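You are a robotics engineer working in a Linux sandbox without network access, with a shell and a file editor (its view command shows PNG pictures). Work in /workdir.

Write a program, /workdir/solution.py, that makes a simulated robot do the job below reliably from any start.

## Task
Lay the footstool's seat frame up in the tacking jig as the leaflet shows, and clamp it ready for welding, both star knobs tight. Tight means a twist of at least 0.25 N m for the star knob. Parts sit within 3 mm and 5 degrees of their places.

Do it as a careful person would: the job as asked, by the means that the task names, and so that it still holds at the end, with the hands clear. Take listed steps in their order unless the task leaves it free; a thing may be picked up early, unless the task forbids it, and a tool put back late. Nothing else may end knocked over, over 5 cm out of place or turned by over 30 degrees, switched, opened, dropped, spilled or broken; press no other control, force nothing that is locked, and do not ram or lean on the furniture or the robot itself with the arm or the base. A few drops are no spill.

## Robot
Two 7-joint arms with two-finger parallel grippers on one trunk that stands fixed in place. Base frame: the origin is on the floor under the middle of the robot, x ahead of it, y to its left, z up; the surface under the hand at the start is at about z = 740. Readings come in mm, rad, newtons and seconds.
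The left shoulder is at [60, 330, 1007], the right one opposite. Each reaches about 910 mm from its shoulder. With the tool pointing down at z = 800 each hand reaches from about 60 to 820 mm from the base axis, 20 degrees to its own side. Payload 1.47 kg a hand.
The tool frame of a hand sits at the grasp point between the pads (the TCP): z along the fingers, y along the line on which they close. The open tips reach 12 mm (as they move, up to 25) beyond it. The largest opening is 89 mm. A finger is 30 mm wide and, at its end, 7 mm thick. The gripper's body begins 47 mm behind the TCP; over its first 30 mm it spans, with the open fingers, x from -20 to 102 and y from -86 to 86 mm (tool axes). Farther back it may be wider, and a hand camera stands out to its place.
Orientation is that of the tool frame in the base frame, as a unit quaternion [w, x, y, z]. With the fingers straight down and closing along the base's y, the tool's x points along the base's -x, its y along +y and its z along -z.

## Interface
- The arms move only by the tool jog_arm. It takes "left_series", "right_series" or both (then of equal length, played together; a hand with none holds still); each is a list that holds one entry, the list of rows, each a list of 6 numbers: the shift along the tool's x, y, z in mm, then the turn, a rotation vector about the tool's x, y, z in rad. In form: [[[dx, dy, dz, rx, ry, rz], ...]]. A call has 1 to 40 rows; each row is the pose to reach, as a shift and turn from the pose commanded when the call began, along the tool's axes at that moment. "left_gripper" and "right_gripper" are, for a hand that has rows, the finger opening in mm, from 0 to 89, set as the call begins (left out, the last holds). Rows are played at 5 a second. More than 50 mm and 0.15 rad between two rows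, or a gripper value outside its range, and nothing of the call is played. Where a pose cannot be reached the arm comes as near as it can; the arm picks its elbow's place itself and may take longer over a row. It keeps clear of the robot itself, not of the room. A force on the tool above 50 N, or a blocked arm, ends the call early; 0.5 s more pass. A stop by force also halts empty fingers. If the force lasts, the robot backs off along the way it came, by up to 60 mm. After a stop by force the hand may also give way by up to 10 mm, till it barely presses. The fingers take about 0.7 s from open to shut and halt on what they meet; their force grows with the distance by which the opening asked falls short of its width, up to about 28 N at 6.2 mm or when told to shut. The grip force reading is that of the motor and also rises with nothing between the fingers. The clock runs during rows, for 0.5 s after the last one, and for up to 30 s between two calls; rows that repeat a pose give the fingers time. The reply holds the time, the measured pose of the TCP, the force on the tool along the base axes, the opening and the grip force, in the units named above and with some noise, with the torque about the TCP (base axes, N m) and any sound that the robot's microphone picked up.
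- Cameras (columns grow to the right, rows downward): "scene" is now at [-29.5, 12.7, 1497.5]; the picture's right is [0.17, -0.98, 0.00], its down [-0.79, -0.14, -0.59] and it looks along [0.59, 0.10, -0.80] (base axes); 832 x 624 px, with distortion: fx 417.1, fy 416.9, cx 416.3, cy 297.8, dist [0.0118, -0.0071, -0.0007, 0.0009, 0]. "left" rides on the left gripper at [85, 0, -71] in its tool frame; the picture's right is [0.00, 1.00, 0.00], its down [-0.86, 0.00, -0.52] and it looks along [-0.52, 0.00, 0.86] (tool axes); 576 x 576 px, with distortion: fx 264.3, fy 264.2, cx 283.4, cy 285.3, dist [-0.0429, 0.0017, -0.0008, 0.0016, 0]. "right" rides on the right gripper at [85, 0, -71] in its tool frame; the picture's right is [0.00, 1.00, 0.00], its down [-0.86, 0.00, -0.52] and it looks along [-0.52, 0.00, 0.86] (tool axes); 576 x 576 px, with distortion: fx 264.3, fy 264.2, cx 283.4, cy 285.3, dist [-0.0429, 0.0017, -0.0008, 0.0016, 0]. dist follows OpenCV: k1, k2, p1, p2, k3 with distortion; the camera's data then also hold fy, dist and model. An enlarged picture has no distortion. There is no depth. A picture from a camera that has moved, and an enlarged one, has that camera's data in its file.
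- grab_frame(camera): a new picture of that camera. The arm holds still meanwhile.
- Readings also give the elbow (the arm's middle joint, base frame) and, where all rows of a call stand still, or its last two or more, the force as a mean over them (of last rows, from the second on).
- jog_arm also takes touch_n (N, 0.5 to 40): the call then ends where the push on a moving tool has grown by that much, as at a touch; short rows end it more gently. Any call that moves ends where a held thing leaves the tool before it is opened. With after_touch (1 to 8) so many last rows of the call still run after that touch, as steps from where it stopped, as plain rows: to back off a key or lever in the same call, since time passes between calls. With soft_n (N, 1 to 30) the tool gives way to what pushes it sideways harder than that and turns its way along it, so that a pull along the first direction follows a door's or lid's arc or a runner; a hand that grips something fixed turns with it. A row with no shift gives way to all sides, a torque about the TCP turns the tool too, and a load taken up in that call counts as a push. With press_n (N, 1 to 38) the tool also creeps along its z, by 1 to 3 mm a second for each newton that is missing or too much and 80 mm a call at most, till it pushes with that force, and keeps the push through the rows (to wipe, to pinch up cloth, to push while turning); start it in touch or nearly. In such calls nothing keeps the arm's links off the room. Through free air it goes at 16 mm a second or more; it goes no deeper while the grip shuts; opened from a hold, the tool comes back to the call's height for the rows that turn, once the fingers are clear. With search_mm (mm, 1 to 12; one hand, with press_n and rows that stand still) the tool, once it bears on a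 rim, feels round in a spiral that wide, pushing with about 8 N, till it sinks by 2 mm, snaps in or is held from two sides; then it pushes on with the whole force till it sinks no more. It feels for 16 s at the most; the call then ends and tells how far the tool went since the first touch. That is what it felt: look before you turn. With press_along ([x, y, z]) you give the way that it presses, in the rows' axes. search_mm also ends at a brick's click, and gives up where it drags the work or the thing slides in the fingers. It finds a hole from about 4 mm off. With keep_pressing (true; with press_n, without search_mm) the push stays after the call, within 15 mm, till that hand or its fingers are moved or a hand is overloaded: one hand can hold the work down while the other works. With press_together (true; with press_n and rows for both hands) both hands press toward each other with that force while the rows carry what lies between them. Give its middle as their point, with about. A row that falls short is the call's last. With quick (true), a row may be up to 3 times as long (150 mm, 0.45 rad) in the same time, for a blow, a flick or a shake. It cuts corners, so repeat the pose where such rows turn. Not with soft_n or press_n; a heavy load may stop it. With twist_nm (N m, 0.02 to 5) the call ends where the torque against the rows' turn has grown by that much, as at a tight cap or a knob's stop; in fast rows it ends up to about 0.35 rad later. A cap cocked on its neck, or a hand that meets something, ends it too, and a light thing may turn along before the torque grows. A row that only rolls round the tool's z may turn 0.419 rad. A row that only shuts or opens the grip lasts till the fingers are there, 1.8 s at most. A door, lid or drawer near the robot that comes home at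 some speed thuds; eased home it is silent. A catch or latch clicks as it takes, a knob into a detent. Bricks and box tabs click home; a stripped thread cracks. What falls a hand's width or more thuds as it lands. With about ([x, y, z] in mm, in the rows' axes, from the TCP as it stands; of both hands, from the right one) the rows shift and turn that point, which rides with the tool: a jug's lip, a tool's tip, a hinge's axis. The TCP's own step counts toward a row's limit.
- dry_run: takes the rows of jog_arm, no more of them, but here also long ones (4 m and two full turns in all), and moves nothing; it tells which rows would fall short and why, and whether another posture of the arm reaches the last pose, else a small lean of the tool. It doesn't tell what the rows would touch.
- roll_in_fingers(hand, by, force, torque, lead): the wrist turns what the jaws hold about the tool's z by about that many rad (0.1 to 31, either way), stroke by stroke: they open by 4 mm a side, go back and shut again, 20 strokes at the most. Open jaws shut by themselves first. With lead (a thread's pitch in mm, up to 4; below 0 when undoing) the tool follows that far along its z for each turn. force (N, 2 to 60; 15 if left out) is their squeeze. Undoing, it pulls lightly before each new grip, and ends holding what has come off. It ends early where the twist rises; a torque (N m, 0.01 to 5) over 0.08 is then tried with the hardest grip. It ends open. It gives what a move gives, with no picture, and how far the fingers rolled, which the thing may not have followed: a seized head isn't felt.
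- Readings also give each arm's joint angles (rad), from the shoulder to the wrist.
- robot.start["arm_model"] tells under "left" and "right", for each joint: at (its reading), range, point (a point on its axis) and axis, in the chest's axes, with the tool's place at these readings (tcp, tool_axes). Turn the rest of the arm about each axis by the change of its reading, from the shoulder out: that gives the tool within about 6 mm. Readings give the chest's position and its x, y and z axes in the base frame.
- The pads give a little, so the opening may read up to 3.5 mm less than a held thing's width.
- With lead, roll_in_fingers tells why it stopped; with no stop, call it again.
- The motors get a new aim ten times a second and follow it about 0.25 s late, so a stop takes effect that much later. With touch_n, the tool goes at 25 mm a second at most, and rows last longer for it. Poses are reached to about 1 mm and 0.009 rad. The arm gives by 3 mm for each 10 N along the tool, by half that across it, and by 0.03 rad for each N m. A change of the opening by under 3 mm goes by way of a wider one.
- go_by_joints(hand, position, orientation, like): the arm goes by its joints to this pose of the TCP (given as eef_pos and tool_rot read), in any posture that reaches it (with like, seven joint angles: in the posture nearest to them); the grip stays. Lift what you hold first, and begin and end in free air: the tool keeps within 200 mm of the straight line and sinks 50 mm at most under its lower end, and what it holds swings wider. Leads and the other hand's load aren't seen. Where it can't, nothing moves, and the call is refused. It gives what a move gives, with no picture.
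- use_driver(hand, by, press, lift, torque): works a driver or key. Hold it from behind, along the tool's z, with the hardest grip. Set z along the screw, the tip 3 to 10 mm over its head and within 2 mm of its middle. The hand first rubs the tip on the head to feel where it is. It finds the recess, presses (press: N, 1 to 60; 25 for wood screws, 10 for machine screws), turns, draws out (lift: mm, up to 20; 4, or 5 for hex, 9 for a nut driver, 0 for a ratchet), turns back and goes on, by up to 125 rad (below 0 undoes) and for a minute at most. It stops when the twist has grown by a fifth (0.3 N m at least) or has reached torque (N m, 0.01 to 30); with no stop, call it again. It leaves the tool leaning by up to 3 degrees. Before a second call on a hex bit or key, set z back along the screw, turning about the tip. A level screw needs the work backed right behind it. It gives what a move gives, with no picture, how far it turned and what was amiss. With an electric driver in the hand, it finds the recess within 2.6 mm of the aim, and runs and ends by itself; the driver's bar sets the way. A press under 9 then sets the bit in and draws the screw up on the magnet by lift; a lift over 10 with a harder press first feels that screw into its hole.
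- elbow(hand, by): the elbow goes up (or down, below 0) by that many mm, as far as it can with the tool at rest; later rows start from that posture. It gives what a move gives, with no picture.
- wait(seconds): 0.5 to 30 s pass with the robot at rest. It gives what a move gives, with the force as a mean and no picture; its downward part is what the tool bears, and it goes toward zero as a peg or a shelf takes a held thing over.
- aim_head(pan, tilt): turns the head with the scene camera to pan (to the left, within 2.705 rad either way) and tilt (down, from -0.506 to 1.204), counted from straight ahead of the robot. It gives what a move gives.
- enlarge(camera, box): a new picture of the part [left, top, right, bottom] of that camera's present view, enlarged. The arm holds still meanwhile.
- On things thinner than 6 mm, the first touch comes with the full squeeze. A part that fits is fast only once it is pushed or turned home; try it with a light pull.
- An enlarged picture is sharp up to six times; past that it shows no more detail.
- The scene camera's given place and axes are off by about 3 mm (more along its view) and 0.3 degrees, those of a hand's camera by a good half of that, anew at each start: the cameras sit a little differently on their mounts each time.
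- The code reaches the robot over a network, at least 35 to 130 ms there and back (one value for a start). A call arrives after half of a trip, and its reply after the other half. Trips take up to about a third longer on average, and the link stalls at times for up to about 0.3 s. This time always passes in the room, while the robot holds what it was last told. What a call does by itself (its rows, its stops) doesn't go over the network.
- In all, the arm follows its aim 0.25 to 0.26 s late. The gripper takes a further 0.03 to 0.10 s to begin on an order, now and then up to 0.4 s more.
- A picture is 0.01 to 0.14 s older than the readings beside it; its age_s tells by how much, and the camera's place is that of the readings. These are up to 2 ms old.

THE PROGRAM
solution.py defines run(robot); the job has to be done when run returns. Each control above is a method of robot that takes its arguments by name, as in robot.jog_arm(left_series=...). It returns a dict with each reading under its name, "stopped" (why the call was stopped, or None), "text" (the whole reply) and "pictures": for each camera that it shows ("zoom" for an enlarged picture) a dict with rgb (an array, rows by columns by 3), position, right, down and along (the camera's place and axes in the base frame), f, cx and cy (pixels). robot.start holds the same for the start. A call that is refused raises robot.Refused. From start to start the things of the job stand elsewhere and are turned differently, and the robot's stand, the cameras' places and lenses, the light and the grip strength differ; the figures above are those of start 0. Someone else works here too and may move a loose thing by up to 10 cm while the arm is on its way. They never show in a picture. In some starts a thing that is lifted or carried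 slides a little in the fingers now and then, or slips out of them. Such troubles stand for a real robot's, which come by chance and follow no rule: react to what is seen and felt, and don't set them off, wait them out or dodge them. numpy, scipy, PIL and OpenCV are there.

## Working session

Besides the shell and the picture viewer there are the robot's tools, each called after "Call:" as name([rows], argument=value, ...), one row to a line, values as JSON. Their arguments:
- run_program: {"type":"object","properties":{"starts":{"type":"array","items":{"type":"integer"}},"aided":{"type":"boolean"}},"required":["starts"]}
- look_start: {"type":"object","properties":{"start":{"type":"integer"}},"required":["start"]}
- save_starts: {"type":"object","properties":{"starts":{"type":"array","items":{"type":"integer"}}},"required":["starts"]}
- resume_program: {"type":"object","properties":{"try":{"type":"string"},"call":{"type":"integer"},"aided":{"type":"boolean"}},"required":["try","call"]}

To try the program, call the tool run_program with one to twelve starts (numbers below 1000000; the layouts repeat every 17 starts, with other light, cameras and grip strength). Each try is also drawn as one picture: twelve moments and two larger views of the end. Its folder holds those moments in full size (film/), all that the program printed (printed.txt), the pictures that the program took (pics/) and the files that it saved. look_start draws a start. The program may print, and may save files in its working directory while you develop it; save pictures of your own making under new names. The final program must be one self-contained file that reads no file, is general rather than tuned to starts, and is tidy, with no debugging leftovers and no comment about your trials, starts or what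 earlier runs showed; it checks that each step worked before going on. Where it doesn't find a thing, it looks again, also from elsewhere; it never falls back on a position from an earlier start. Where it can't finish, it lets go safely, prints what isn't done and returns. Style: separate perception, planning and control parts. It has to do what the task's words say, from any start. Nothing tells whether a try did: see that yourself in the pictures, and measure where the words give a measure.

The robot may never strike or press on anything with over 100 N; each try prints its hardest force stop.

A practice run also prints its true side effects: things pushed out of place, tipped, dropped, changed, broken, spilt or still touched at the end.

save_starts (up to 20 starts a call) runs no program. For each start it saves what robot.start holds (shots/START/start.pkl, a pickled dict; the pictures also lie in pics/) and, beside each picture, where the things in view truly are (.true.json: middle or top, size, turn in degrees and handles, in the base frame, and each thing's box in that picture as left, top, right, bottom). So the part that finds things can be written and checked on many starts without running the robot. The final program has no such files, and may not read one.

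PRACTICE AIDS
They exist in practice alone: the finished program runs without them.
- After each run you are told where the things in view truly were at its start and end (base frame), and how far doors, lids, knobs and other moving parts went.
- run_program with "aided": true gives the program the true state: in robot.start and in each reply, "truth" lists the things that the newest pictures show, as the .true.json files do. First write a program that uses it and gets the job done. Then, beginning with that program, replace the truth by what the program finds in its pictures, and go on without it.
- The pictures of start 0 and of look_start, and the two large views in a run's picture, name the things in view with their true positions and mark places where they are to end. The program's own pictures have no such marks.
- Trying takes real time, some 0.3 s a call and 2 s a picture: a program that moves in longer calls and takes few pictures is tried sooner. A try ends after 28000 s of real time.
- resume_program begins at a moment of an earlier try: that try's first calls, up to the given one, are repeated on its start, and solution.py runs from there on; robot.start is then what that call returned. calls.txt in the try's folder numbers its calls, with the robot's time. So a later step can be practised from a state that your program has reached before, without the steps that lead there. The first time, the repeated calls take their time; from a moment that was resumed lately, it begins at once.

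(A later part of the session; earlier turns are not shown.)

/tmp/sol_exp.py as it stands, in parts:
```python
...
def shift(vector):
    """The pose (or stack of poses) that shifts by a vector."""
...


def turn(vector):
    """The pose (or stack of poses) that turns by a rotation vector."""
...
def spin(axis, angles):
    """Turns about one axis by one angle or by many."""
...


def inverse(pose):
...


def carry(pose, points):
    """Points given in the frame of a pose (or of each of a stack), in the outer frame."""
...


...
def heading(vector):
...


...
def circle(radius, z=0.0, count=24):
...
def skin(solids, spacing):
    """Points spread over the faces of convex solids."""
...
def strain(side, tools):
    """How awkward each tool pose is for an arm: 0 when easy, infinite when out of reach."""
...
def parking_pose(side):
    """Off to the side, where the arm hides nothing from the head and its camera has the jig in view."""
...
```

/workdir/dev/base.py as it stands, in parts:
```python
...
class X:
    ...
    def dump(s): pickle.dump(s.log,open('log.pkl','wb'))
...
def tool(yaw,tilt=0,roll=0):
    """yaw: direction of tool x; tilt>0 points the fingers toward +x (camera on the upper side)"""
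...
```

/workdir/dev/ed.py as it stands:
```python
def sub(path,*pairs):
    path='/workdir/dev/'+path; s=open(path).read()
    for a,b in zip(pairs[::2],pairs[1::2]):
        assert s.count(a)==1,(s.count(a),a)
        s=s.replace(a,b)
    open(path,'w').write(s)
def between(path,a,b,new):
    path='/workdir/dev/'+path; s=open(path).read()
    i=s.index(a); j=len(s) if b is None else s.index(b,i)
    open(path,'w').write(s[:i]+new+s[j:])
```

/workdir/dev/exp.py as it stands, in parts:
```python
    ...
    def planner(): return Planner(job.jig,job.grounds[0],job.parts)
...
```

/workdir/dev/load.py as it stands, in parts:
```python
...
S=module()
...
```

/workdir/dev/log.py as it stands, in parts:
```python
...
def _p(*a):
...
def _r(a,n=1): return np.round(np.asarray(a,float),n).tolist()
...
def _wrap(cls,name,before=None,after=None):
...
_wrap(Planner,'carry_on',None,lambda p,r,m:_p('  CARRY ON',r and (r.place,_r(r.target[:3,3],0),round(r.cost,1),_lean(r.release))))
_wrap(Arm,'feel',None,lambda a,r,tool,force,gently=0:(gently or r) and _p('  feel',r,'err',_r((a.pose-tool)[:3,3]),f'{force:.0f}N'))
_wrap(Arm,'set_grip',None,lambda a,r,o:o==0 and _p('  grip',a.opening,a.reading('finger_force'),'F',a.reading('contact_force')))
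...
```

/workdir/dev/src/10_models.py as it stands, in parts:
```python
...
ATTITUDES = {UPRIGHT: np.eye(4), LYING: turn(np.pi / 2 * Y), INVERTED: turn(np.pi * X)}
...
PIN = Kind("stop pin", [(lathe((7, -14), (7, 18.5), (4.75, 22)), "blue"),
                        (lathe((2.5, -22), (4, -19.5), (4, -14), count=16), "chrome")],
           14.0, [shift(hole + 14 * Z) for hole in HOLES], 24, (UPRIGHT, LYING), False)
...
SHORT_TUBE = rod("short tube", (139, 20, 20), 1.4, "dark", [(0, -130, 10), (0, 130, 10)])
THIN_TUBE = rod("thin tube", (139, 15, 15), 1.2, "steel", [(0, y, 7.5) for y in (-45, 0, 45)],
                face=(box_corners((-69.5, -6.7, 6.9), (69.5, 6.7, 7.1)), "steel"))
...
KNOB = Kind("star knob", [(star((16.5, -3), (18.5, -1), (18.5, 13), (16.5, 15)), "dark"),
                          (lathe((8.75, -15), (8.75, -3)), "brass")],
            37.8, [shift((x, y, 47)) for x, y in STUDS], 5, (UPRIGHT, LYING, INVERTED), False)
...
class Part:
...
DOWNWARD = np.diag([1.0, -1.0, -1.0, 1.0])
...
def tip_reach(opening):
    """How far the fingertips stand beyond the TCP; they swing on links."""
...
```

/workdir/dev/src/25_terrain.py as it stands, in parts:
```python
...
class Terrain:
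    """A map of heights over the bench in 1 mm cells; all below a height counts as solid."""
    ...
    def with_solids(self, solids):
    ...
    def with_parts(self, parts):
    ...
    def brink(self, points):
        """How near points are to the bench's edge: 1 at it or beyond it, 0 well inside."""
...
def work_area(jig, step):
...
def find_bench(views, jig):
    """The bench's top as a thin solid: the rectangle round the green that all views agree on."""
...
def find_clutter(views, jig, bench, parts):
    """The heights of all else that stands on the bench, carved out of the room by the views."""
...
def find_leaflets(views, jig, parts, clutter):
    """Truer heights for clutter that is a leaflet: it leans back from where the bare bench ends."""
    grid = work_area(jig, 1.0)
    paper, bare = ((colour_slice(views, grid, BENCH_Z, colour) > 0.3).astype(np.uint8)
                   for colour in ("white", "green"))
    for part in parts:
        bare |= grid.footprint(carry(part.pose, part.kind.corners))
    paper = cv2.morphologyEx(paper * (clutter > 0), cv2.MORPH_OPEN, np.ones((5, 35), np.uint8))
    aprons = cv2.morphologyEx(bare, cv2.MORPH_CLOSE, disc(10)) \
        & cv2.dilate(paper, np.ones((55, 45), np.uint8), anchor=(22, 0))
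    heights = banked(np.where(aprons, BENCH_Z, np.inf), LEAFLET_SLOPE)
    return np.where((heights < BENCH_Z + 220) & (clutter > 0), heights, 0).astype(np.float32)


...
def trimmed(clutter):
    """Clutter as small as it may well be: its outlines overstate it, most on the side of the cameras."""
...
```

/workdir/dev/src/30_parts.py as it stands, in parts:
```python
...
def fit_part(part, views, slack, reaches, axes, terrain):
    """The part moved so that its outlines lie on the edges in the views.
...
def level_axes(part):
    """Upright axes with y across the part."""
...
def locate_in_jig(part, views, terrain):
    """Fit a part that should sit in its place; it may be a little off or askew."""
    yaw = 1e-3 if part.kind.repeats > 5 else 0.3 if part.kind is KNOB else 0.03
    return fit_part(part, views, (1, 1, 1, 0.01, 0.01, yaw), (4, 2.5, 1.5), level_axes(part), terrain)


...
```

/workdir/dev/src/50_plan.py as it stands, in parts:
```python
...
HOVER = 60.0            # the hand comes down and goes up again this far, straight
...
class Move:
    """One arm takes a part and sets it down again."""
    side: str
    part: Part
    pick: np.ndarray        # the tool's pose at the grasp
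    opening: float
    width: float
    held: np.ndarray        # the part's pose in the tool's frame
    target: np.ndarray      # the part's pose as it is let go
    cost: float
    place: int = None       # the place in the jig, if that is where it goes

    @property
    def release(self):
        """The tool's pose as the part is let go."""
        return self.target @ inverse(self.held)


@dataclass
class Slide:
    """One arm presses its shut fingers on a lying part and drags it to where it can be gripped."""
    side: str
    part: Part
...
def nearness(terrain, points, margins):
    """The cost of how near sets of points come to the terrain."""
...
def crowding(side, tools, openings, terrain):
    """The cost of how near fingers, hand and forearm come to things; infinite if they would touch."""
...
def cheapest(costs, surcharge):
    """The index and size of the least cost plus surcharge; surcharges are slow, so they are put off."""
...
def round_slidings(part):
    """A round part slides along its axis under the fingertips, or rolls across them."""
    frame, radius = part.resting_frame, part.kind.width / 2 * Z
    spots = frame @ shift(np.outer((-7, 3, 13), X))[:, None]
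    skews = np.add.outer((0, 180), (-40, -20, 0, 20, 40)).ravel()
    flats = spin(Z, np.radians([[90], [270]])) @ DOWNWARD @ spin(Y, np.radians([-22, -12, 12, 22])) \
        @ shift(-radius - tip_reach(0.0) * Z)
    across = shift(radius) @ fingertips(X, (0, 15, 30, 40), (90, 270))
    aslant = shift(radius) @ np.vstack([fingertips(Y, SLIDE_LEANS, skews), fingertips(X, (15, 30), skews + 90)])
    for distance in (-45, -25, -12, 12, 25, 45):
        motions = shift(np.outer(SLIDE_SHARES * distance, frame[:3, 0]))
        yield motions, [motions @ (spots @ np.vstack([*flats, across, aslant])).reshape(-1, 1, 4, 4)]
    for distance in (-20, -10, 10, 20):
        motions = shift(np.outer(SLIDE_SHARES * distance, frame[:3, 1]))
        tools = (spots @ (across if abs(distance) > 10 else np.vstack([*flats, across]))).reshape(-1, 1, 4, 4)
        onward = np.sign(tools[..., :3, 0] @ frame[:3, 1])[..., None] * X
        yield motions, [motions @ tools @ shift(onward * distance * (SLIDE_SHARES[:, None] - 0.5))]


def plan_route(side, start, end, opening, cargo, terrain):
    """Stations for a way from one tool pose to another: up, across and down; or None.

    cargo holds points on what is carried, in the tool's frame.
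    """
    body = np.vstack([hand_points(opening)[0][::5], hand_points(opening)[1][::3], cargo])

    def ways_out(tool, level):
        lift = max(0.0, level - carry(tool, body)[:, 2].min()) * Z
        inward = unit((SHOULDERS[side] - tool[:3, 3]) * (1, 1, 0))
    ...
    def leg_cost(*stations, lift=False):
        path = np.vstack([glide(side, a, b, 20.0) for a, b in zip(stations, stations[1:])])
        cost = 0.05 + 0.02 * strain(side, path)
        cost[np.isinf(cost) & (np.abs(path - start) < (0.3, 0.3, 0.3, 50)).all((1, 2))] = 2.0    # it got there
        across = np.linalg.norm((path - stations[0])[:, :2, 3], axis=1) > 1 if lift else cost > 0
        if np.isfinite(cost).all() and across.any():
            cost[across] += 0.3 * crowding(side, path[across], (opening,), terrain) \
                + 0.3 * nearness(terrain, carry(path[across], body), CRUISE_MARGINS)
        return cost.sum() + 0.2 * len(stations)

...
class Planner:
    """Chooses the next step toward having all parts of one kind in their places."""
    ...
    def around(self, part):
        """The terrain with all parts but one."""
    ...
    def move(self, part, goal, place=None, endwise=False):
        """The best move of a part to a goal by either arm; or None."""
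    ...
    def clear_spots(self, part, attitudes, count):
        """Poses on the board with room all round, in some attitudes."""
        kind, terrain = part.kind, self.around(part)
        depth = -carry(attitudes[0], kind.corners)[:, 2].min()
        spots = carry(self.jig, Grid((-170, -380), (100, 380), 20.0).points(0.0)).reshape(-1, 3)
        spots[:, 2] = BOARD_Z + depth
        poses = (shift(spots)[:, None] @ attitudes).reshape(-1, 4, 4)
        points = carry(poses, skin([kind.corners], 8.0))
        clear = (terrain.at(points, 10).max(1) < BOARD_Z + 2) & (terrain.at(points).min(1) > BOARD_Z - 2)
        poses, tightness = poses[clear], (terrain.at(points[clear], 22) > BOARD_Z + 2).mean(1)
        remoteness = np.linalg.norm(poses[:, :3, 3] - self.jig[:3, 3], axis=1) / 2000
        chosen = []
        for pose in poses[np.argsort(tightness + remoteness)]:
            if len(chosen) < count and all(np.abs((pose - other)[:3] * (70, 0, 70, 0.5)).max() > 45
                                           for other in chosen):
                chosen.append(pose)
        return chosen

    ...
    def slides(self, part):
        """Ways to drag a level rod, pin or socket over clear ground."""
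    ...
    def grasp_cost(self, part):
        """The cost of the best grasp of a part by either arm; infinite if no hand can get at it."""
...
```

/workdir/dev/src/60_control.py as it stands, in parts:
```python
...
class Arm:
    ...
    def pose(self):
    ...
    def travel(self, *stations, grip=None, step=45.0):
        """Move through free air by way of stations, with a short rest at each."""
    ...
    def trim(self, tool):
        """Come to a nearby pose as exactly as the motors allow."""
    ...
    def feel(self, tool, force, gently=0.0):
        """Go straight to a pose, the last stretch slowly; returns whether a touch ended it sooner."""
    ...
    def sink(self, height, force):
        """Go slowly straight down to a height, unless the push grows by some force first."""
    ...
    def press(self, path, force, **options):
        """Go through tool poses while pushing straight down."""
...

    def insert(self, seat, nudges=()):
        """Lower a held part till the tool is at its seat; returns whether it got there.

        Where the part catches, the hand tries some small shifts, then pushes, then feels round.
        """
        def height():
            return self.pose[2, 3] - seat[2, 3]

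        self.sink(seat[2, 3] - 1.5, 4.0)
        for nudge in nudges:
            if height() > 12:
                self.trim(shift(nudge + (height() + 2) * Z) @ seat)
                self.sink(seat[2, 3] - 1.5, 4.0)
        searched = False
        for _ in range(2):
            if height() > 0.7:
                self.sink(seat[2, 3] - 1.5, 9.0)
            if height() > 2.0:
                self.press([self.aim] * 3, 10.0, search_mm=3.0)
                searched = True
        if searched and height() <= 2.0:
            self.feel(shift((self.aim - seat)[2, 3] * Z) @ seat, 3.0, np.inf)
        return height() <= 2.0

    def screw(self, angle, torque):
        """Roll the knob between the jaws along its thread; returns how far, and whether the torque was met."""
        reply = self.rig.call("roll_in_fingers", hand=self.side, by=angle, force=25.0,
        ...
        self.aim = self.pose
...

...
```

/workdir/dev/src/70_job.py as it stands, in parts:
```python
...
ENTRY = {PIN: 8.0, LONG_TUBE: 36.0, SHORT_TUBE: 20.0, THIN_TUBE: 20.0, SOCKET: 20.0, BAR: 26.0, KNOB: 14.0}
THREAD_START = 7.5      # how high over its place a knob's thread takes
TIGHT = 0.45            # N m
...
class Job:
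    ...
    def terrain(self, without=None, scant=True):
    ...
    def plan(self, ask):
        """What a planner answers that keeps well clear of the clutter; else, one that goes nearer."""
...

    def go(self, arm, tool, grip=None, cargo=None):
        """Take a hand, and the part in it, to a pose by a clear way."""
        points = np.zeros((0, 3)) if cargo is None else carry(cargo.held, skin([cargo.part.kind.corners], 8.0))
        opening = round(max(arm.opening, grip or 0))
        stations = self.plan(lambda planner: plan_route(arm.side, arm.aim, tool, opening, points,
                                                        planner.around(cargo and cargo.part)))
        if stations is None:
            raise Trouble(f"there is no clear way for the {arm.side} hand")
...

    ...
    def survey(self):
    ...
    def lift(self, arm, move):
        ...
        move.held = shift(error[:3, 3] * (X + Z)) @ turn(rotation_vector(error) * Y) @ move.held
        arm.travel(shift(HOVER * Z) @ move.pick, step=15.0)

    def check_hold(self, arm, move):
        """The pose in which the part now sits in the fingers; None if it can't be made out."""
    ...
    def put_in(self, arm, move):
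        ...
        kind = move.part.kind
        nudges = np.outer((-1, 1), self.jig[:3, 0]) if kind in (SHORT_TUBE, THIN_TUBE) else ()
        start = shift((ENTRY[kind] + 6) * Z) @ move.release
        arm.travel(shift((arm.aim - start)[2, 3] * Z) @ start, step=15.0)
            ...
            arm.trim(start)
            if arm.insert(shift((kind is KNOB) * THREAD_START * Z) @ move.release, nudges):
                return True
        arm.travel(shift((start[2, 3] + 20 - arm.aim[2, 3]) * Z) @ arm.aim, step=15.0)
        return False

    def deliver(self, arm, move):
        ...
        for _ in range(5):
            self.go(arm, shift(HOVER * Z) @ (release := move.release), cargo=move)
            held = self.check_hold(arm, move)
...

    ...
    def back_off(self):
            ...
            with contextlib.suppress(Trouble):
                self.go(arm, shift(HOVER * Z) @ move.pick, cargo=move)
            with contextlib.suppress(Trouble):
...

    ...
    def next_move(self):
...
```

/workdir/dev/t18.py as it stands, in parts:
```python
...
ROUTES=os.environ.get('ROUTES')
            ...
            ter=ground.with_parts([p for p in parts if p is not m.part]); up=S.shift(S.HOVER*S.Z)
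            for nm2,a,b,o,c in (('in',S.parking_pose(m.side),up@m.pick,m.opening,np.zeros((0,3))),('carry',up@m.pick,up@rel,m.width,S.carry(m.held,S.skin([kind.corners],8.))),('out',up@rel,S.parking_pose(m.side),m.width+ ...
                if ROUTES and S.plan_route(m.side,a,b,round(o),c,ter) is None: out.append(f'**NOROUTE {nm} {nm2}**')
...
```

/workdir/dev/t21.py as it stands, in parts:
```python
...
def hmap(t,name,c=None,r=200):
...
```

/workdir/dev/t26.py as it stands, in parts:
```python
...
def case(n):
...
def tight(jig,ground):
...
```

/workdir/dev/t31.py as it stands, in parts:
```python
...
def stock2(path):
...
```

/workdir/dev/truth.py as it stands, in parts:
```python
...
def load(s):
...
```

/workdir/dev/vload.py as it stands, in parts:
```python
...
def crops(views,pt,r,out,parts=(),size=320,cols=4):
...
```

View /tmp/a.png

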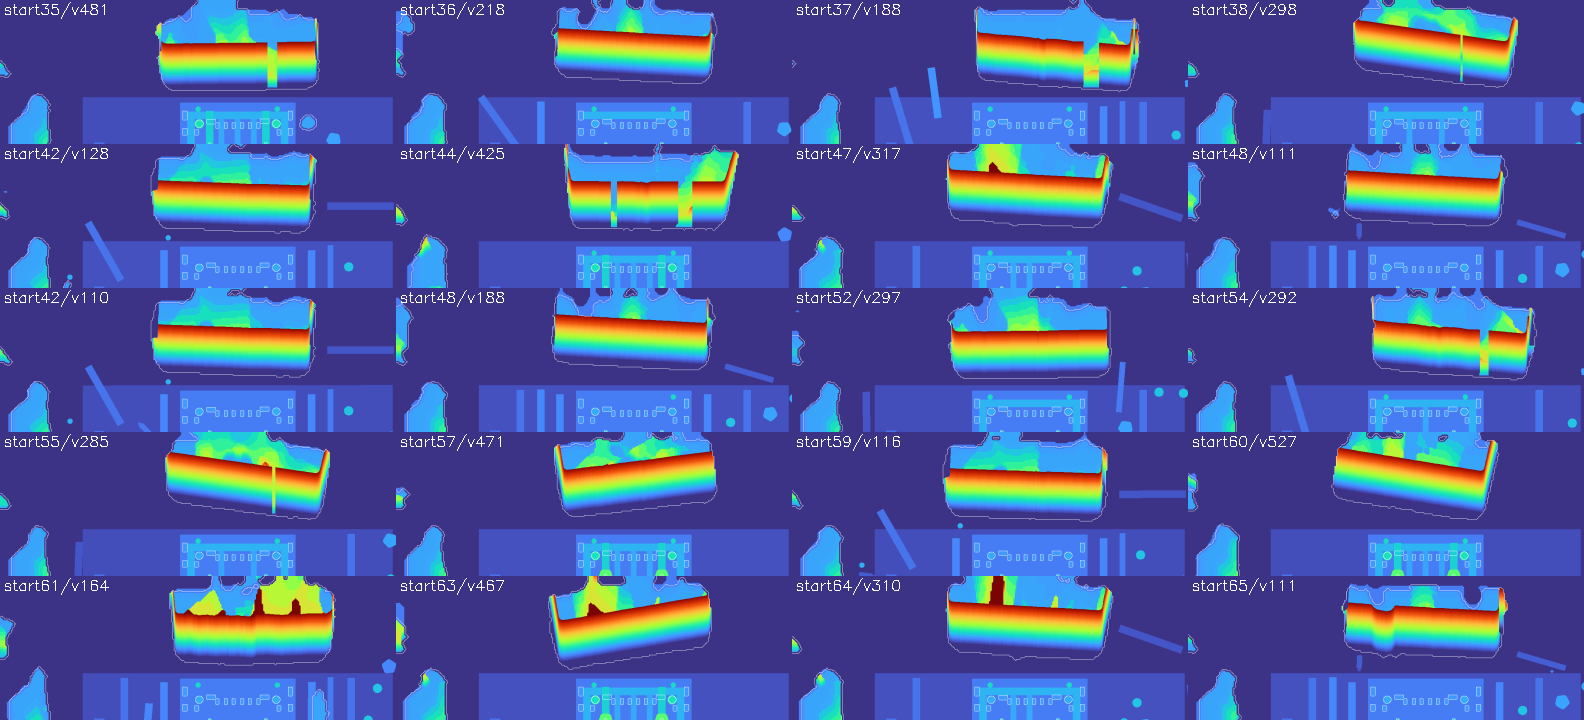

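```bash
cd /workdir/dev; cat > /tmp/e.py <<'E'
import sys; sys.path.insert(0,'/workdir/dev')
from ed import *
sub('src/25_terrain.py','np.ones((55, 45), np.uint8), anchor=(22, 0))','np.ones((55, 101), np.uint8), anchor=(50, 0))')
# planner
sub('src/50_plan.py',
'''    flats = spin(Z, np.radians([[90], [270]])) @ DOWNWARD @ spin(Y, np.radians([-22, -12, 12, 22])) \\
        @ shift(-radius - tip_reach(0.0) * Z)
''','''    flats = (spin(Z, np.radians([[90], [270]])) @ DOWNWARD @ spin(Y, np.radians([-22, -12, 12, 22])))[..., None, :, :] \\
        @ shift(np.outer((0, -7, 7), X) - radius - tip_reach(0.0) * Z)
    flats = flats.reshape(-1, 4, 4)
''',
'np.vstack([*flats, across, aslant])','np.vstack([flats, across, aslant])',
'np.vstack([*flats, across])','np.vstack([flats, across])',
'''def plan_route(side, start, end, opening, cargo, terrain):
''','''def plan_lift(side, tool, opening, cargo, terrain):
    """Stations by which a part leaves its spot; near the bench's edge it is first brought inward, low down."""
    middle, straight = carry(tool, cargo.mean(0)), [shift(HOVER * Z) @ tool]
    offsets = np.vstack([circle(distance, rise, 12) for distance in (45, 80, 120) for rise in (12, 21, 32)])
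    costs = terrain.brink(middle + offsets) + terrain.brink(middle) * offsets[:, 2] / 80 \\
        + np.linalg.norm(offsets, axis=1) / 600

    def hindrance(batch):
        paths = shift(offsets[batch, None] * np.linspace(Z, 1, 11)) @ tool
        tops = shift(offsets[batch] * (1, 1, 0) + HOVER * Z) @ tool
        flat = paths.reshape(-1, 4, 4)
        cost = strain(side, flat) + crowding(side, flat, (opening,), terrain) \\
            + nearness(terrain, carry(flat, cargo), ((3, 7.0, np.inf),))
        return 0.05 * (cost.reshape(len(batch), -1).max(1) + strain(side, tops))

    index, cost = cheapest(np.where(costs < 1.4 * terrain.brink(middle), costs, np.inf), hindrance)
    if index is None:
        return straight
    offset = offsets[index]
    return [shift(offset * Z) @ tool, shift(offset) @ tool, shift(offset * (1, 1, 0)) @ straight[0]]


def plan_route(side, start, end, opening, cargo, terrain):
''',
'''        cost[np.isinf(cost) & (np.abs(path - start)''','''        if len(cargo):
            cost += 0.3 * terrain.brink(carry(path, cargo.mean(0, keepdims=True))[:, 0])
        cost[np.isinf(cost) & (np.abs(path - start)''',
'''        remoteness = np.linalg.norm(poses[:, :3, 3] - self.jig[:3, 3], axis=1) / 2000
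''','''        remoteness = np.linalg.norm(poses[:, :3, 3] - self.jig[:3, 3], axis=1) / 2000 \\
            + terrain.brink(poses[:, :3, 3]) / 2
''',
'''    @property
    def release(self):
        """The tool's pose as the part is let go."""
        return self.target @ inverse(self.held)
''','''    @property
    def release(self):
        """The tool's pose as the part is let go."""
        return self.target @ inverse(self.held)

    @property
    def cargo(self):
        """Points on the held part, in the tool's frame."""
        return carry(self.held, skin([self.part.kind.corners], 8.0))
''')
between('src/60_control.py','    def insert(','    def screw(','''    def height_over(self, tool):
        return self.pose[2, 3] - tool[2, 3]

    def peck(self, seat, rim, force, nudges):
        """Lower a held part; while it catches higher over its seat than a rim, try anew with a small shift."""
        self.sink(seat[2, 3] - 1.5, force)
        for nudge in nudges:
            if self.height_over(seat) > rim:
                self.trim(shift(nudge + (self.height_over(seat) + 3) * Z) @ seat)
                self.sink(seat[2, 3] - 1.5, force)
        return self.height_over(seat) <= rim

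    def push_home(self, seat):
        """Push a held part down to its seat, feeling round if it catches; returns whether it got there."""
        searched = False
        for _ in range(2):
            if self.height_over(seat) > 0.7:
                self.sink(seat[2, 3] - 1.5, 9.0)
            if self.height_over(seat) > 2.0:
                self.press([self.aim] * 3, 10.0, search_mm=3.0)
                searched = True
        if searched and self.height_over(seat) <= 2.0:
            self.feel(shift((self.aim - seat)[2, 3] * Z) @ seat, 3.0, np.inf)
        return self.height_over(seat) <= 2.0

''')
sub('src/70_job.py',
'''        points = np.zeros((0, 3)) if cargo is None else carry(cargo.held, skin([cargo.part.kind.corners], 8.0))
        opening = round(max(arm.opening, grip or 0))
        stations = self.plan(lambda planner: plan_route(arm.side, arm.aim, tool, opening, points,
                                                        planner.around(cargo and cargo.part)))
''','''        cargo, opening = move.cargo if move else np.zeros((0, 3)), round(max(arm.opening, grip or 0))
        stations = self.plan(lambda planner: plan_route(arm.side, arm.aim, tool, opening, cargo,
                                                        planner.around(move and move.part)))
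''',
'def go(self, arm, tool, grip=None, cargo=None):','def go(self, arm, tool, grip=None, move=None):',
'"""Take a hand, and the part in it, to a pose by a clear way."""','"""Take a hand, with the part that it holds for a move, to a pose by a clear way."""',
'(release := move.release), cargo=move)','(release := move.release), move=move)',
'@ move.pick, cargo=move)','@ move.pick, move=move)',
'''        arm.travel(shift(HOVER * Z) @ move.pick, step=15.0)

    def check_hold''','''        arm.travel(*plan_lift(arm.side, move.pick, round(move.width), move.cargo,
                              self.terrain(move.part, scant=False)), step=15.0)

    def check_hold''',
'''        nudges = np.outer((-1, 1), self.jig[:3, 0]) if kind in (SHORT_TUBE, THIN_TUBE) else ()
''','''        seat = shift((kind is KNOB) * THREAD_START * Z) @ move.release
        nudges = NUDGES.get(kind, np.zeros((0, 3))) @ self.jig[:3, :3].T
''',
'''            if arm.insert(shift((kind is KNOB) * THREAD_START * Z) @ move.release, nudges):
                return True
''','''            if kind is PIN:     # it would swivel in the fingers if it were rubbed over the plate
                went_in = arm.peck(seat, 3.5, 8.0, nudges)
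            else:
                arm.peck(seat, 12.0, 4.0, nudges)
                went_in = arm.push_home(seat)
            if went_in:
                return True
''',
'''THREAD_START = 7.5 ''','''# Shifts to try while a part catches there.
NUDGES = {PIN: np.vstack([0 * X, circle(2.5, count=6)]),
          SHORT_TUBE: np.array([-X, X]), THIN_TUBE: np.array([-X, X])}
THREAD_START = 7.5 ''')
sub('src/30_parts.py',
'''    return fit_part(part, views, (1, 1, 1, 0.01, 0.01, yaw), (4, 2.5, 1.5), level_axes(part), terrain)
''','''    along = 0.05 if part.kind is SHORT_TUBE else 1      # its ends do not show against the long tubes
    return fit_part(part, views, (along, 1, 1, 0.01, 0.01, yaw), (4, 2.5, 1.5), level_axes(part), terrain)
''')
E
python3 /tmp/e.py; bash build.sh; cat t10.py mc.py mc.sh all10.sh
```

```text
from load import *
import truth,time,cv2
def run(s,verbose=False):
    jig,wide,close,first=survey(s)
    t0=time.time()
    bench=S.find_bench(wide,jig)
    g=S.work_area(jig,1.0)
    ter=S.Terrain(g,np.zeros(g.shape,np.float32)).with_solids([bench]+[S.carry(jig,x) for x in S.JIG_SOLIDS])
    cands=found=S.find_parts({k:len(k.places) for k in S.LEAFLET_ORDER},wide,ter,S.work_area(jig,2.5))
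    T=truth.load(s); errs=[]; used=set(); msg=''
    for t in T:
        c=[p for p in found if p.kind.name in t['name']]
        p=min(c,key=lambda p:np.linalg.norm(p.middle-t['centre'])) if c else None
        e=p.middle-t['centre'] if p else np.full(3,99)
        if np.abs(e).max()>1.5: msg+=f"\n   BAD {t['name']} {t['centre']} t{t['tilt']} {e.round(1)}"
        else: errs.append(e); used.add(id(p))
    rest=[f"{p.kind.name[-4:]}{'L' if p.attitude!="upright" else ''} {p.middle.round().astype(int)} {p.match:.2f}" for p in found if id(p) not in used]
    rej=[p for p in cands if not any(S.overlap(p,q) and q.kind is p.kind and q.attitude==p.attitude for q in found)]
    w=min(found,key=lambda p:p.match)
    print(s,len(found),f'{time.time()-t0:.0f}s n{len(cands)} std',np.std(errs,0).round(2),f'worst {w.kind.name} {w.match:.2f} thin {[round(p.match,2) for p in found if p.kind is S.THIN_TUBE]} d {max(min(np.linalg.norm(p.middle-q[1][:3,3]) for q in pickle.load(open(f"/workdir/data/old/parts{s}.pkl","rb"))) for p in found):.1f}',msg,flush=True)
    pickle.dump([(p.kind.name,p.pose,p.match) for p in found],open(f'/workdir/data/parts{s}.pkl','wb'))
    return (bench[:,:2]-jig[:2,3]).round()
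if __name__=='__main__':
  for s in map(int,sys.argv[1:]): b=run(s)
"""mc.py make | run i n [ids]: random displaced parts; can the planner bring them home?"""
from t21 import *
import os
def state(s,ki,idx):
    jig,parts,ground=world(s); kind=S.LEAFLET_ORDER[ki]
    for k in S.LEAFLET_ORDER[:ki]:
        for i,p in enumerate([p for p in parts if p.kind is k]): p.pose=jig@k.places[i]; p.place=i
    return jig,parts,ground,[p for p in parts if p.kind is kind][idx]
def make():
    rng=np.random.default_rng(1); cases=[]
    for s,rep in [(s,0) for s in range(17)]+[(s,r) for r in (1,2,3) for s in range(17)]:
        for ki,kind in enumerate(S.LEAFLET_ORDER[:1] if rep else S.LEAFLET_ORDER):
            for idx in range(len(kind.places)):
                jig,parts,ground,p=state(s,ki,idx); ter=ground.with_parts([q for q in parts if q is not p])
                pts=S.skin([kind.corners],4.)
                for mode in ('move','drop'):
                    for t in range(300):
                        if mode=='move':
                            a=rng.uniform(0,7); pose=S.shift(rng.uniform(50,100)*np.array([np.cos(a),np.sin(a),0]))@p.pose
                            if kind is S.PIN and p.attitude=='upright' and t%2: pose=S.shift(pose[:3,3])@S.turn(rng.uniform(0,7)*S.Z)@S.ATTITUDES['lying']
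                        elif kind.is_rod: pose=S.shift(p.middle+np.r_[rng.normal(0,10,2),0])@S.turn((S.heading(p.pose[:3,0])+rng.normal(0,.1))*S.Z)
                        else:
                            att='lying' if kind is S.PIN else kind.attitudes[rng.integers(len(kind.attitudes))]
                            pose=S.shift(p.middle+np.r_[rng.normal(0,25,2),0])@S.turn(rng.uniform(0,7)*S.Z)@S.ATTITUDES[att]
                        w=S.carry(pose,pts); h=ter.at(w); fl=ter.at(pose[:3,3][None])[0]
                        if 735<fl<752 and ter.at(w,3 if mode=='move' else 0).max()<fl+1 and ter.at(S.carry(pose,pts*.5)).min()>fl-1:
                            pose[2,3]+=fl-w[:,2].min(); cases.append((s,ki,idx,mode,pose)); break
    pickle.dump(cases,open('/workdir/data/mc.pkl','wb')); print(len(cases))
def solve(case,verbose=False):
    s,ki,idx,mode,pose=case; jig,parts,ground,p=state(s,ki,idx); p.pose=pose; kind=p.kind; out=[]
    others=[q for q in parts if q.kind is kind and q is not p]
    for it in range(9):
        pl=S.Planner(jig,ground,parts); free=list(range(len(kind.places)))
        m=S.best_of(pl.move(p,jig@kind.places[i],i) for i in free)
        if not m or m.cost>S.DETOUR_COST:
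            i=min(free,key=lambda i:np.linalg.norm((jig@kind.places[i])[:3,3]-(300,p.middle[1],766)))
            m=S.best_of([m,pl.detour(p,i,free)])
        if m is None:
            if others:      # the others of its kind go first
                free=sorted(free,key=lambda i:-np.linalg.norm((jig@kind.places[i])[:3,3]-(300,p.middle[1],766)))
                for q in others: parts.remove(q)
                others=[]; continue
            if 'T' not in out:
                out.append('T'); fix=S.Terrain(ground.grid,np.zeros_like(ground.heights)).with_solids([S.carry(jig,x) for x in S.JIG_SOLIDS]).heights
                cl=np.where(ground.heights>np.maximum(fix,741),ground.heights,0).astype(np.float32)
                ground=S.Terrain(ground.grid,np.maximum(np.where(cl>0,np.maximum(fix,740),ground.heights),S.trimmed(cl)).astype(np.float32)); continue
            return False,out
        out.append(('S' if isinstance(m,S.Slide) else 'M' if m.place is not None else 'X')+('' if m.part is p else '*')+f'{m.cost:.0f}')
        m.part.pose=m.target
        if m.part is p and getattr(m,'place',None) is not None: return True,out
    return False,out
if __name__=='__main__':
    if sys.argv[1]=='make': make()
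    else:
        cases=pickle.load(open('/workdir/data/mc.pkl','rb')); i,n=map(int,sys.argv[2:4])
        ids=[int(a) for a in sys.argv[4:]] or range(len(cases))
        for c in list(ids)[i::n]:
            t0=time.time(); ok,out=solve(cases[c]); s,ki,idx,mode,pose=cases[c]; k=S.LEAFLET_ORDER[ki]
            print(c,'ok' if ok else 'FAIL',s,k.name.replace(' ','_'),mode,S.Part(k,pose).attitude,*pose[:3,3].round().astype(int),' '.join(out),f'{time.time()-t0:.0f}s',flush=True)
export OMP_NUM_THREADS=1 OPENBLAS_NUM_THREADS=1; o=$1; shift; (python3 mc.py run 0 2 $@ > a.txt 2>&1 & python3 mc.py run 1 2 $@ > b.txt 2>&1; wait); sort -n a.txt b.txt > $o
export OMP_NUM_THREADS=1 OPENBLAS_NUM_THREADS=1; (python3 $1 0 1 2 3 4 5 6 7 8 > a.txt 2>&1 &  python3 $1 9 10 11 12 13 14 15 16 > b.txt 2>&1; wait); cat a.txt b.txt
```

```bash
cd /workdir/dev; grep -l "terr{s}.pkl','wb'" *.py; cat $(grep -l "terr{s}.pkl','wb'" *.py | tail -1); cat > t32.py <<'E'
from t31 import *
from t26 import lean
import time
def play(jig,parts,G,kind,n=10):
    for it in range(n):
        if all(p.place is not None for p in parts if p.kind is kind): print('done'); return
        t0=time.time()
        for nm,g in zip(('full','tight'),G):
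            m=S.Planner(jig,g,parts).next_move(kind)
            if m: break
        if not m: print('FAIL'); return
        print(nm,type(m).__name__,m.part.kind.name,m.part.middle,'>',m.target[:3,3],getattr(m,'place',None),m.side,round(m.cost,1),lean(m.pick),f'{time.time()-t0:.0f}s')
        m.part.pose=m.target; m.part.place=getattr(m,'place',None)
if __name__=='__main__':
  for f in ('020_start65/v345','017_start42/v276','017_start48/v285'):
    jig,parts,G,lf,V=stock2(f'/workdir/runs/{f}_stock.pkl'); play(jig,parts,G,S.PIN)
E
python3 t32.py
```

```text
t17.py
from dbg import *
import time
K={k.name:k for k in S.LEAFLET_ORDER}
def world(s):
    jig,wide,close,first=survey(s)
    parts=[S.Part(K[n],p,m) for n,p,m in pickle.load(open(f'/workdir/data/parts{s}.pkl','rb'))]
    bench=S.find_bench(wide,jig)
    h=S.find_clutter(wide,jig,bench,parts)
    ter=S.Terrain(S.work_area(jig,1.0),h).with_solids([bench]+[S.carry(jig,x) for x in S.JIG_SOLIDS])
    pickle.dump((jig,ter.heights.astype(np.float16),bench),open(f'/workdir/data/terr{s}.pkl','wb'))
    return jig,parts,ter
if __name__=='__main__':
  ims=[]
  for s in range(17):
    jig,parts,ter=world(s)
    h=ter.with_parts(parts).heights[60::2,::2][::-1,::-1]
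    im=cv2.applyColorMap(np.clip((h-730)*2,0,255).astype(np.uint8),cv2.COLORMAP_TURBO)[...,::-1].copy(); cv2.putText(im,str(s),(5,25),0,.9,(255,255,255),2)
    ims.append(im)
  save(ims,3)
tight Slide stop pin [788.2 110.2 747. ] > [778.2 110.7 747. ] None left 17.9 22 5s
tight Slide stop pin [778.2 110.7 747. ] > [775.7  65.8 747. ] None left 14.4 22 7s
tight Move stop pin [775.7  65.8 747. ] > [ 687.4 -120.   780. ] 2 right 11.3 45 10s
done
full Move stop pin [651. 569. 747.] > [649.9 350.2 757. ] None left 8.0 5 10s
full Move stop pin [649.9 350.2 757. ] > [737.6 -19.8 780.2] 2 left 3.9 35 0s
done
FAIL
```

```bash
cd /workdir/dev; cat > t33.py <<'E'
from t31 import *
jig,parts,G,lf,V=stock2('/workdir/runs/017_start48/v285_stock.pkl')
print([(p.middle.round(),p.place) for p in parts if p.kind is S.PIN])
c=np.array([803,241,747.])
f=lambda t:cv2.resize(hmap(t.with_parts(parts),'',c,100),(400,400),interpolation=0)
from t26 import case,tight
j2,p2,g2=case(48)
crops(V,c,80,'/tmp/b.png',[],400,4); im=cv2.imread('/tmp/b.png')
cv2.imwrite('/tmp/a.png',np.vstack([np.hstack([f(G[0]),f(G[1]),f(g2),f(tight(j2,g2))]),im[:400]]))
from t26 import play
play(*case(48),S.PIN)
E
python3 t33.py
```

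```text
[(array([493., 100., 780.]), 1), (array([688., 100., 780.]), 3), (array([ 493., -120.,  780.]), 0), (array([803., 240., 748.]), None)]
FAIL
```

View /tmp/a.png

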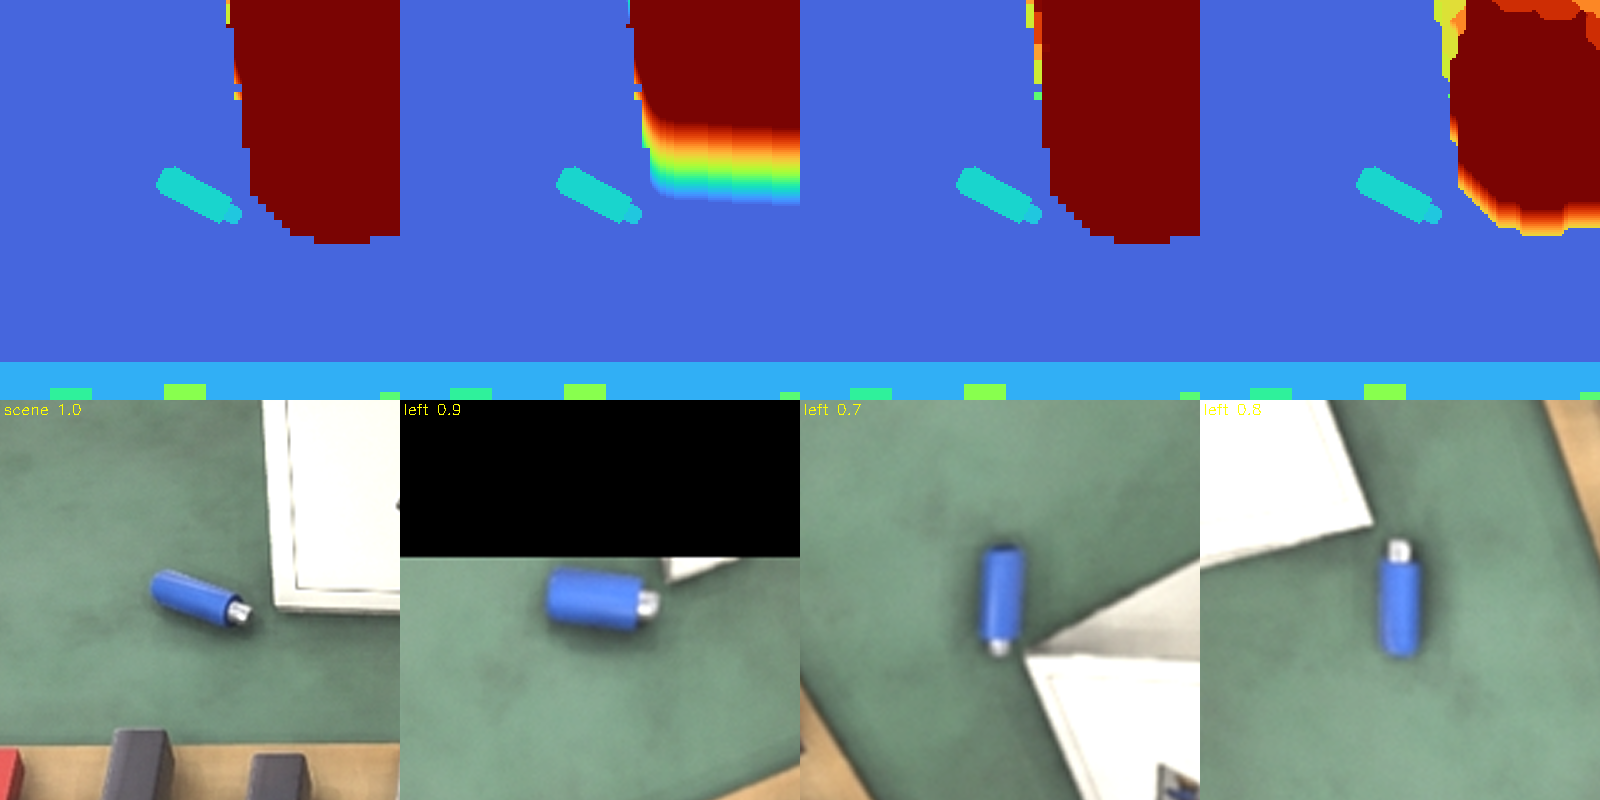

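```bash
cd /workdir/dev; cat > t33.py <<'E'
from t31 import *
from t26 import lean
jig,parts,G,lf,V=stock2('/workdir/runs/017_start48/v285_stock.pkl')
p=[p for p in parts if p.kind is S.PIN and p.place is None][0]
print(p.pose.round(2))
for g in G:
    pl=S.Planner(jig,g,parts)
    print('grasp',pl.grasp_cost(p),[(s.target[:2,3]-p.middle[:2],round(s.cost,1)) for s in pl.slides(p)])
E
python3 t33.py
```

```text
[[ -0.1  -0.9   0.5 802.8]
 [ -0.    0.5   0.9 240.2]
 [ -1.    0.1  -0.1 747.8]
 [  0.    0.    0.    1. ]]
grasp inf []
grasp inf []
```

```bash
cd /workdir/dev; cat > t33.py <<'E'
from t32 import *
jig,parts,G,lf,V=stock2('/workdir/runs/017_start48/v285_stock.pkl')
p=[p for p in parts if p.kind is S.PIN and p.place is None][0]
p.pose=S.shift((*p.middle[:2],747))@S.turn(S.heading(p.pose[:3,2])*S.Z)@S.ATTITUDES['lying']
play(jig,parts,G,S.PIN)
E
python3 t33.py
cat > t17.py <<'E'
from dbg import *
import time
K={k.name:k for k in S.LEAFLET_ORDER}
for s in map(int,sys.argv[1:]):
    jig,wide,close,first=survey(s)
    parts=[S.Part(K[n],p,m) for n,p,m in pickle.load(open(f'/workdir/data/parts{s}.pkl','rb'))]
    bench=S.find_bench(wide,jig)
    cl=S.find_clutter(wide,jig,bench,parts); lf=S.find_leaflets(wide,jig,parts,cl)
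    H=[S.Terrain(S.work_area(jig,1.0),h).with_solids([bench]+[S.carry(jig,x) for x in S.JIG_SOLIDS]).heights.astype(np.float16) for h in (np.maximum(cl,lf),np.where(lf>0,lf,S.trimmed(cl)))]
    pickle.dump((jig,H[0],bench),open(f'/workdir/data/terr{s}.pkl','wb')); pickle.dump(H[1],open(f'/workdir/data/scant{s}.pkl','wb'))
    print(s,int((lf>745).sum()),end=' | ')
E
bash all10.sh t17.py
python3 - <<'E'
import sys; sys.path.insert(0,'/workdir/dev')
from ed import *
sub('t18.py',"""            for nm2,a,b,o,c in (('in',S.parking_pose(m.side),up@m.pick,m.opening,np.zeros((0,3))),('carry',up@m.pick,up@rel""","""            lf=S.plan_lift(m.side,m.pick,round(m.width),m.cargo,ter); mid=m.part.middle
            if os.environ.get('LIFT') and ter.brink(mid)>.3: out.append(f"{nm} b{ter.brink(mid):.1f}>{ter.brink(mid+(lf[-1]-m.pick)[:3,3]):.1f} h{(lf[0]-m.pick)[2,3]:.0f}")
            if ROUTES:
                r=S.plan_route(m.side,lf[-1],up@rel,round(m.width),m.cargo,ter)
                if r is not None and (b:=max([ter.brink(S.carry(t,m.cargo.mean(0))) for t in r[1:-2]],default=0))>max(.3,ter.brink(mid)+.05): out.append(f'{nm} VIA b{b:.1f}')
            for nm2,a,b,o,c in (('in',S.parking_pose(m.side),up@m.pick,m.opening,np.zeros((0,3))),('carry',lf[-1],up@rel""")
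between('mc.py',"                out.append('T')","            return False,out\n        out.append(('S'","""                out.append('T'); ground=S.Terrain(ground.grid,pickle.load(open(f'/workdir/data/scant{s}.pkl','rb')).astype(np.float32)); continue
""")
E
LIFT=1 ROUTES=1 bash all10.sh t18.py
```

```text
tight Slide stop pin [802.8 240.2 747. ] > [823.7 280.1 747. ] None left 16.1 22 7s
full Move stop pin [823.7 280.1 747. ] > [420.1  30.  757. ] None left 6.6 30 3s
full Move stop pin [420.1  30.  757. ] > [ 687.6 -120.   779.9] 2 right 2.5 65 0s
done
0 51386 | 1 51282 | 2 49992 | 3 50717 | 4 50522 | 5 49741 | 6 49756 | 7 49596 | 8 50788 | 9 49993 | 10 51184 | 11 49119 | 12 49714 | 13 51419 | 14 50188 | 15 49664 | 16 50025 | 0 32s pin b0.6>0.0 h32 | pin b0.4>0.0 h12 | short b0.6>0.0 h21 | thin b0.8>0.1 h21 | thin b0.9>0.3 h21 | socket b0.4>0.0 h12 | socket b0.7>0.0 h12 | socket b0.9>0.4 h21
1 47s pinL>NoneL l c4.1 5/5 | pin b0.9>0.2 h21 | pin b0.6>0.1 h12 | pin b0.9>0.3 h12 | pin b0.4>0.0 h32 | short b0.7>0.4 h12 | thin b0.9>0.2 h21 | thin b0.5>0.2 h32 | socket b0.4>0.0 h21 | socket b0.9>0.3 h21 | socket b0.7>0.0 h21 | bar>1 l c5.0 0/0 | knob b0.8>0.0 h21
2 41s pin b0.4>0.0 h12 | pin b0.5>0.0 h12 | pin b0.7>0.0 h32 | thin b0.9>0.2 h21 | thin b0.3>0.0 h12 | thin b0.4>0.1 h32 | socket b0.9>0.1 h21 | socket b0.5>0.2 h12 | socketL>None r c2.4 40/50 | socket b0.9>0.2 h21 | knob b0.6>0.0 h12 | knob b0.8>0.0 h21
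3 56s pin b0.7>0.0 h21 | pin b0.6>0.0 h12 | pin b0.9>0.0 h21 | pin b0.9>0.1 h32 | thin b0.6>0.6 h12 | socket b0.6>0.0 h21 | socket b0.5>0.0 h21 | socket b0.8>0.3 h21 | socket b0.5>0.0 h12 | knob b0.6>0.1 h12 | knobL>NoneL r c5.3 10/10 | knob b0.9>0.3 h12 | knobL>None r c2.2 35/55 | knob b0.5>0.2 h21
4 34s pin b0.8>0.2 h21 | pin b0.5>0.0 h12 | pin b0.9>0.1 h21 | pin b0.9>0.1 h12 | thin b0.5>0.2 h32 | thin slide [ -0. -45.] 0deg r c5.0 30 | thin b0.8>0.6 h21 | socket b0.7>0.4 h12 | socket b0.7>0.1 h12 | socket b0.4>0.0 h21 | socket b0.3>0.0 h12 | bar slide [13. 13.] 0deg l c4.7 15 | knob b0.5>0.2 h21 | knob b0.7>0.0 h12
5 40s pin b0.8>0.3 h21 | pin b0.9>0.1 h21 | thin b0.7>0.0 h12 | thin b0.7>0.1 h32 | socket b0.6>0.1 h12 | socket b0.9>0.3 h21 | socket b0.7>0.0 h12 | socket b1.0>0.4 h21 | knob b0.3>0.0 h12
6 46s pinL>NoneL l c4.0 15/15 | pin b0.5>0.0 h12 | pin b0.5>0.0 h32 | thin b0.5>0.2 h32 | socket b0.9>0.2 h21 | socket b0.9>0.2 h32 | knob b0.7>0.0 h12
7 34s pin b0.3>0.1 h32 | short b0.8>0.1 h21 | thin b0.4>0.1 h32 | thin b0.7>0.4 h12 | socket b0.9>0.1 h21 | socket b0.9>0.2 h21 | socket b0.9>0.2 h21 | knob b0.5>0.1 h12
8 68s pinL>NoneL l c6.4 15/15 | short b0.5>0.2 h32 | thin b0.9>0.4 h21 | socket b0.9>0.2 h21 | socket b0.7>0.0 h12 | socket b0.9>0.2 h21 | bar slide [-27.   4.] -17deg r c8.6 30 | bar slide [ 41. -25.] -30deg r c7.3 54 | bar slide [-57. -57.] 0deg r c5.2 43 | bar b0.6>0.0 h21 | knobL>NoneL l c5.4 15/15 | knobL>None l c2.2 45/45 | knob b0.5>0.2 h21
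9 36s pin b0.5>0.2 h12 | short b0.7>0.2 h21 | thin b0.9>0.3 h21 | thin>None r c3.4 0/0 | thin b0.8>0.8 h12 | socket b0.5>0.0 h12 | socket b0.6>0.1 h12 | socket b0.8>0.0 h32 | knob>None r c1.0 20/20 | knob b0.7>0.0 h12 | knob>None l c1.9 0/0 | knob b0.5>0.2 h21
10 51s pin b0.7>0.0 h32 | pin b0.9>0.2 h21 | long>1 r c5.6 30/31 | short b0.5>0.3 h32 | thin b0.6>0.2 h12 | thin b0.5>0.0 h21 | socket b0.8>0.1 h21 | socket b0.9>0.2 h21 | socket b0.4>0.0 h21 | knobL>NoneL l c5.1 5/5 | knobL>None r c2.2 45/45 | knob b0.5>0.2 h21 | knob>None r c2.2 30/30 | knob b0.7>0.0 h12
11 47s pin b0.9>0.1 h32 | pin b0.9>0.4 h21 | pin b0.3>0.0 h32 | pin b0.8>0.2 h12 | thin b0.7>0.4 h12 | thin b0.5>0.0 h12 | socket b0.5>0.0 h12 | socket b0.7>0.2 h12 | socket b0.5>0.1 h21 | knob b0.8>0.0 h21 | knobL>NoneL l c5.2 5/5 | knobL>None r c2.1 45/45 | knob b0.5>0.3 h21
12 33s pin b0.6>0.1 h12 | pin b0.9>0.3 h21 | pin b0.9>0.1 h21 | long>1 r c4.6 20/21 | thin b0.4>0.2 h32 | socket b0.7>0.1 h12 | socket b0.7>0.2 h12 | socketL>2 r c4.7 55/35 | socket b0.9>0.1 h32 | knob b0.5>0.2 h32
13 43s pin b0.9>0.1 h21 | pin b0.5>0.0 h21 | pin b1.0>0.4 h21 | long>1 r c4.8 40/40 | thin b0.5>0.1 h21 | thin slide [  0. -11.] 9deg r c4.2 0 | thin b0.9>0.2 h21 | socket b0.4>0.0 h12 | socket b0.9>0.0 h21 | bar slide [-24.  13.] -17deg r c20.5 43 | bar slide [ 19. -19.] -17deg r c18.7 43 | bar>None r c9.5 60/60 | bar VIA b0.8 | knob b0.5>0.0 h12
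14 44s pinL>NoneL l c2.8 10/10 | pin b1.0>0.1 h21 | pinL>NoneL l c7.9 25/25 | pin b0.6>0.0 h21 | pin b0.6>0.2 h21 | pin b0.5>0.0 h32 | thin b0.5>0.2 h32 | socket b0.8>0.1 h21 | socket b0.6>0.1 h21 | socket b0.9>0.4 h21 | knob b0.4>0.2 h32 | knob b0.4>0.0 h12
15 34s pin b0.5>0.0 h12 | pin b0.8>0.0 h12 | short b0.9>0.5 h21 | thin b0.6>0.2 h21 | thin b0.6>0.4 h12 | socket b0.9>0.3 h21 | socket b0.6>0.0 h12 | knob b0.7>0.0 h12
16 43s pinL>NoneL l c4.4 15/15 | pin b0.8>0.0 h32 | pin b0.4>0.0 h12 | short b0.7>0.4 h12 | thin b0.6>0.2 h12 | thin b0.3>0.1 h12 | socket b0.6>0.1 h21 | socket b0.5>0.1 h12 | socket b0.6>0.0 h12 | knob b0.8>0.0 h12
```

```bash
cd /workdir/dev; cat > /tmp/e.py <<'E'
import sys; sys.path.insert(0,'/workdir/dev')
from ed import *
between('src/50_plan.py','def plan_lift','def plan_route','''def plan_lift(side, tool, opening, cargo, terrain):
    """Stations by which a part leaves its spot.

    A part near the bench's edge is brought inward before it is raised, lest a fall take it to the floor.
    """
    middle = carry(tool, cargo.mean(0))
    offsets = np.vstack([circle(distance, rise, 12) for distance in (45, 80, 120) for rise in (12, 21, 32)])
    tops = shift(offsets * (X + Y) + HOVER * Z) @ tool
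    before, after = terrain.brink(middle), terrain.brink(middle + offsets)
    costs = after + before * offsets[:, 2] / 80 + np.linalg.norm(offsets, axis=1) / 600

    def hindrance(batch):
        paths = (shift(offsets[batch, None] * np.linspace(Z, 1, 11)) @ tool).reshape(-1, 4, 4)
        cost = strain(side, paths) + crowding(side, paths, (opening,), terrain) \\
            + nearness(terrain, carry(paths, cargo), ((3, 7.0, np.inf),))
        return 0.05 * (cost.reshape(len(batch), -1).max(1) + strain(side, tops[batch]))

    best = cheapest(np.where(after < before - 0.2, costs, np.inf), hindrance)[0]
    if best is None:
        return [shift(HOVER * Z) @ tool]
    return [shift(offsets[best] * Z) @ tool, shift(offsets[best]) @ tool, tops[best]]


''')
sub('log.py',"_wrap(Arm,'feel'","""_pl=plan_lift
def plan_lift(side,tool,*a):
    r=_pl(side,tool,*a)
    if len(r)>1: _p('  inward',_r((r[1]-tool)[:3,3],0))
    return r
_wrap(Arm,'feel'""")
E
python3 /tmp/e.py; bash build.sh; python3 t18.py 4 | cut -c1-300; bash build.sh log.py 2>&1 || true; cat build.sh; rm -rf /workdir/runs/*/pics
```

```text
4 10s thin slide [ -0. -45.] 0deg r c5.0 30 | bar slide [13. 13.] 0deg l c4.7 15
cat: log.py: No such file or directory
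#!/bin/bash
cd /workdir; cat dev/src/*.py "$@" > solution.py; python3 -m py_compile solution.py
```

```bash
cd /workdir; bash dev/build.sh dev/log.py; tail -3 solution.py | cut -c1-100
```

```text
_run=run
def run(robot):
    _run(robot); import resource; _p('END real',round(_time.time()-_T0),'cpu',round(_time.process_ti
```

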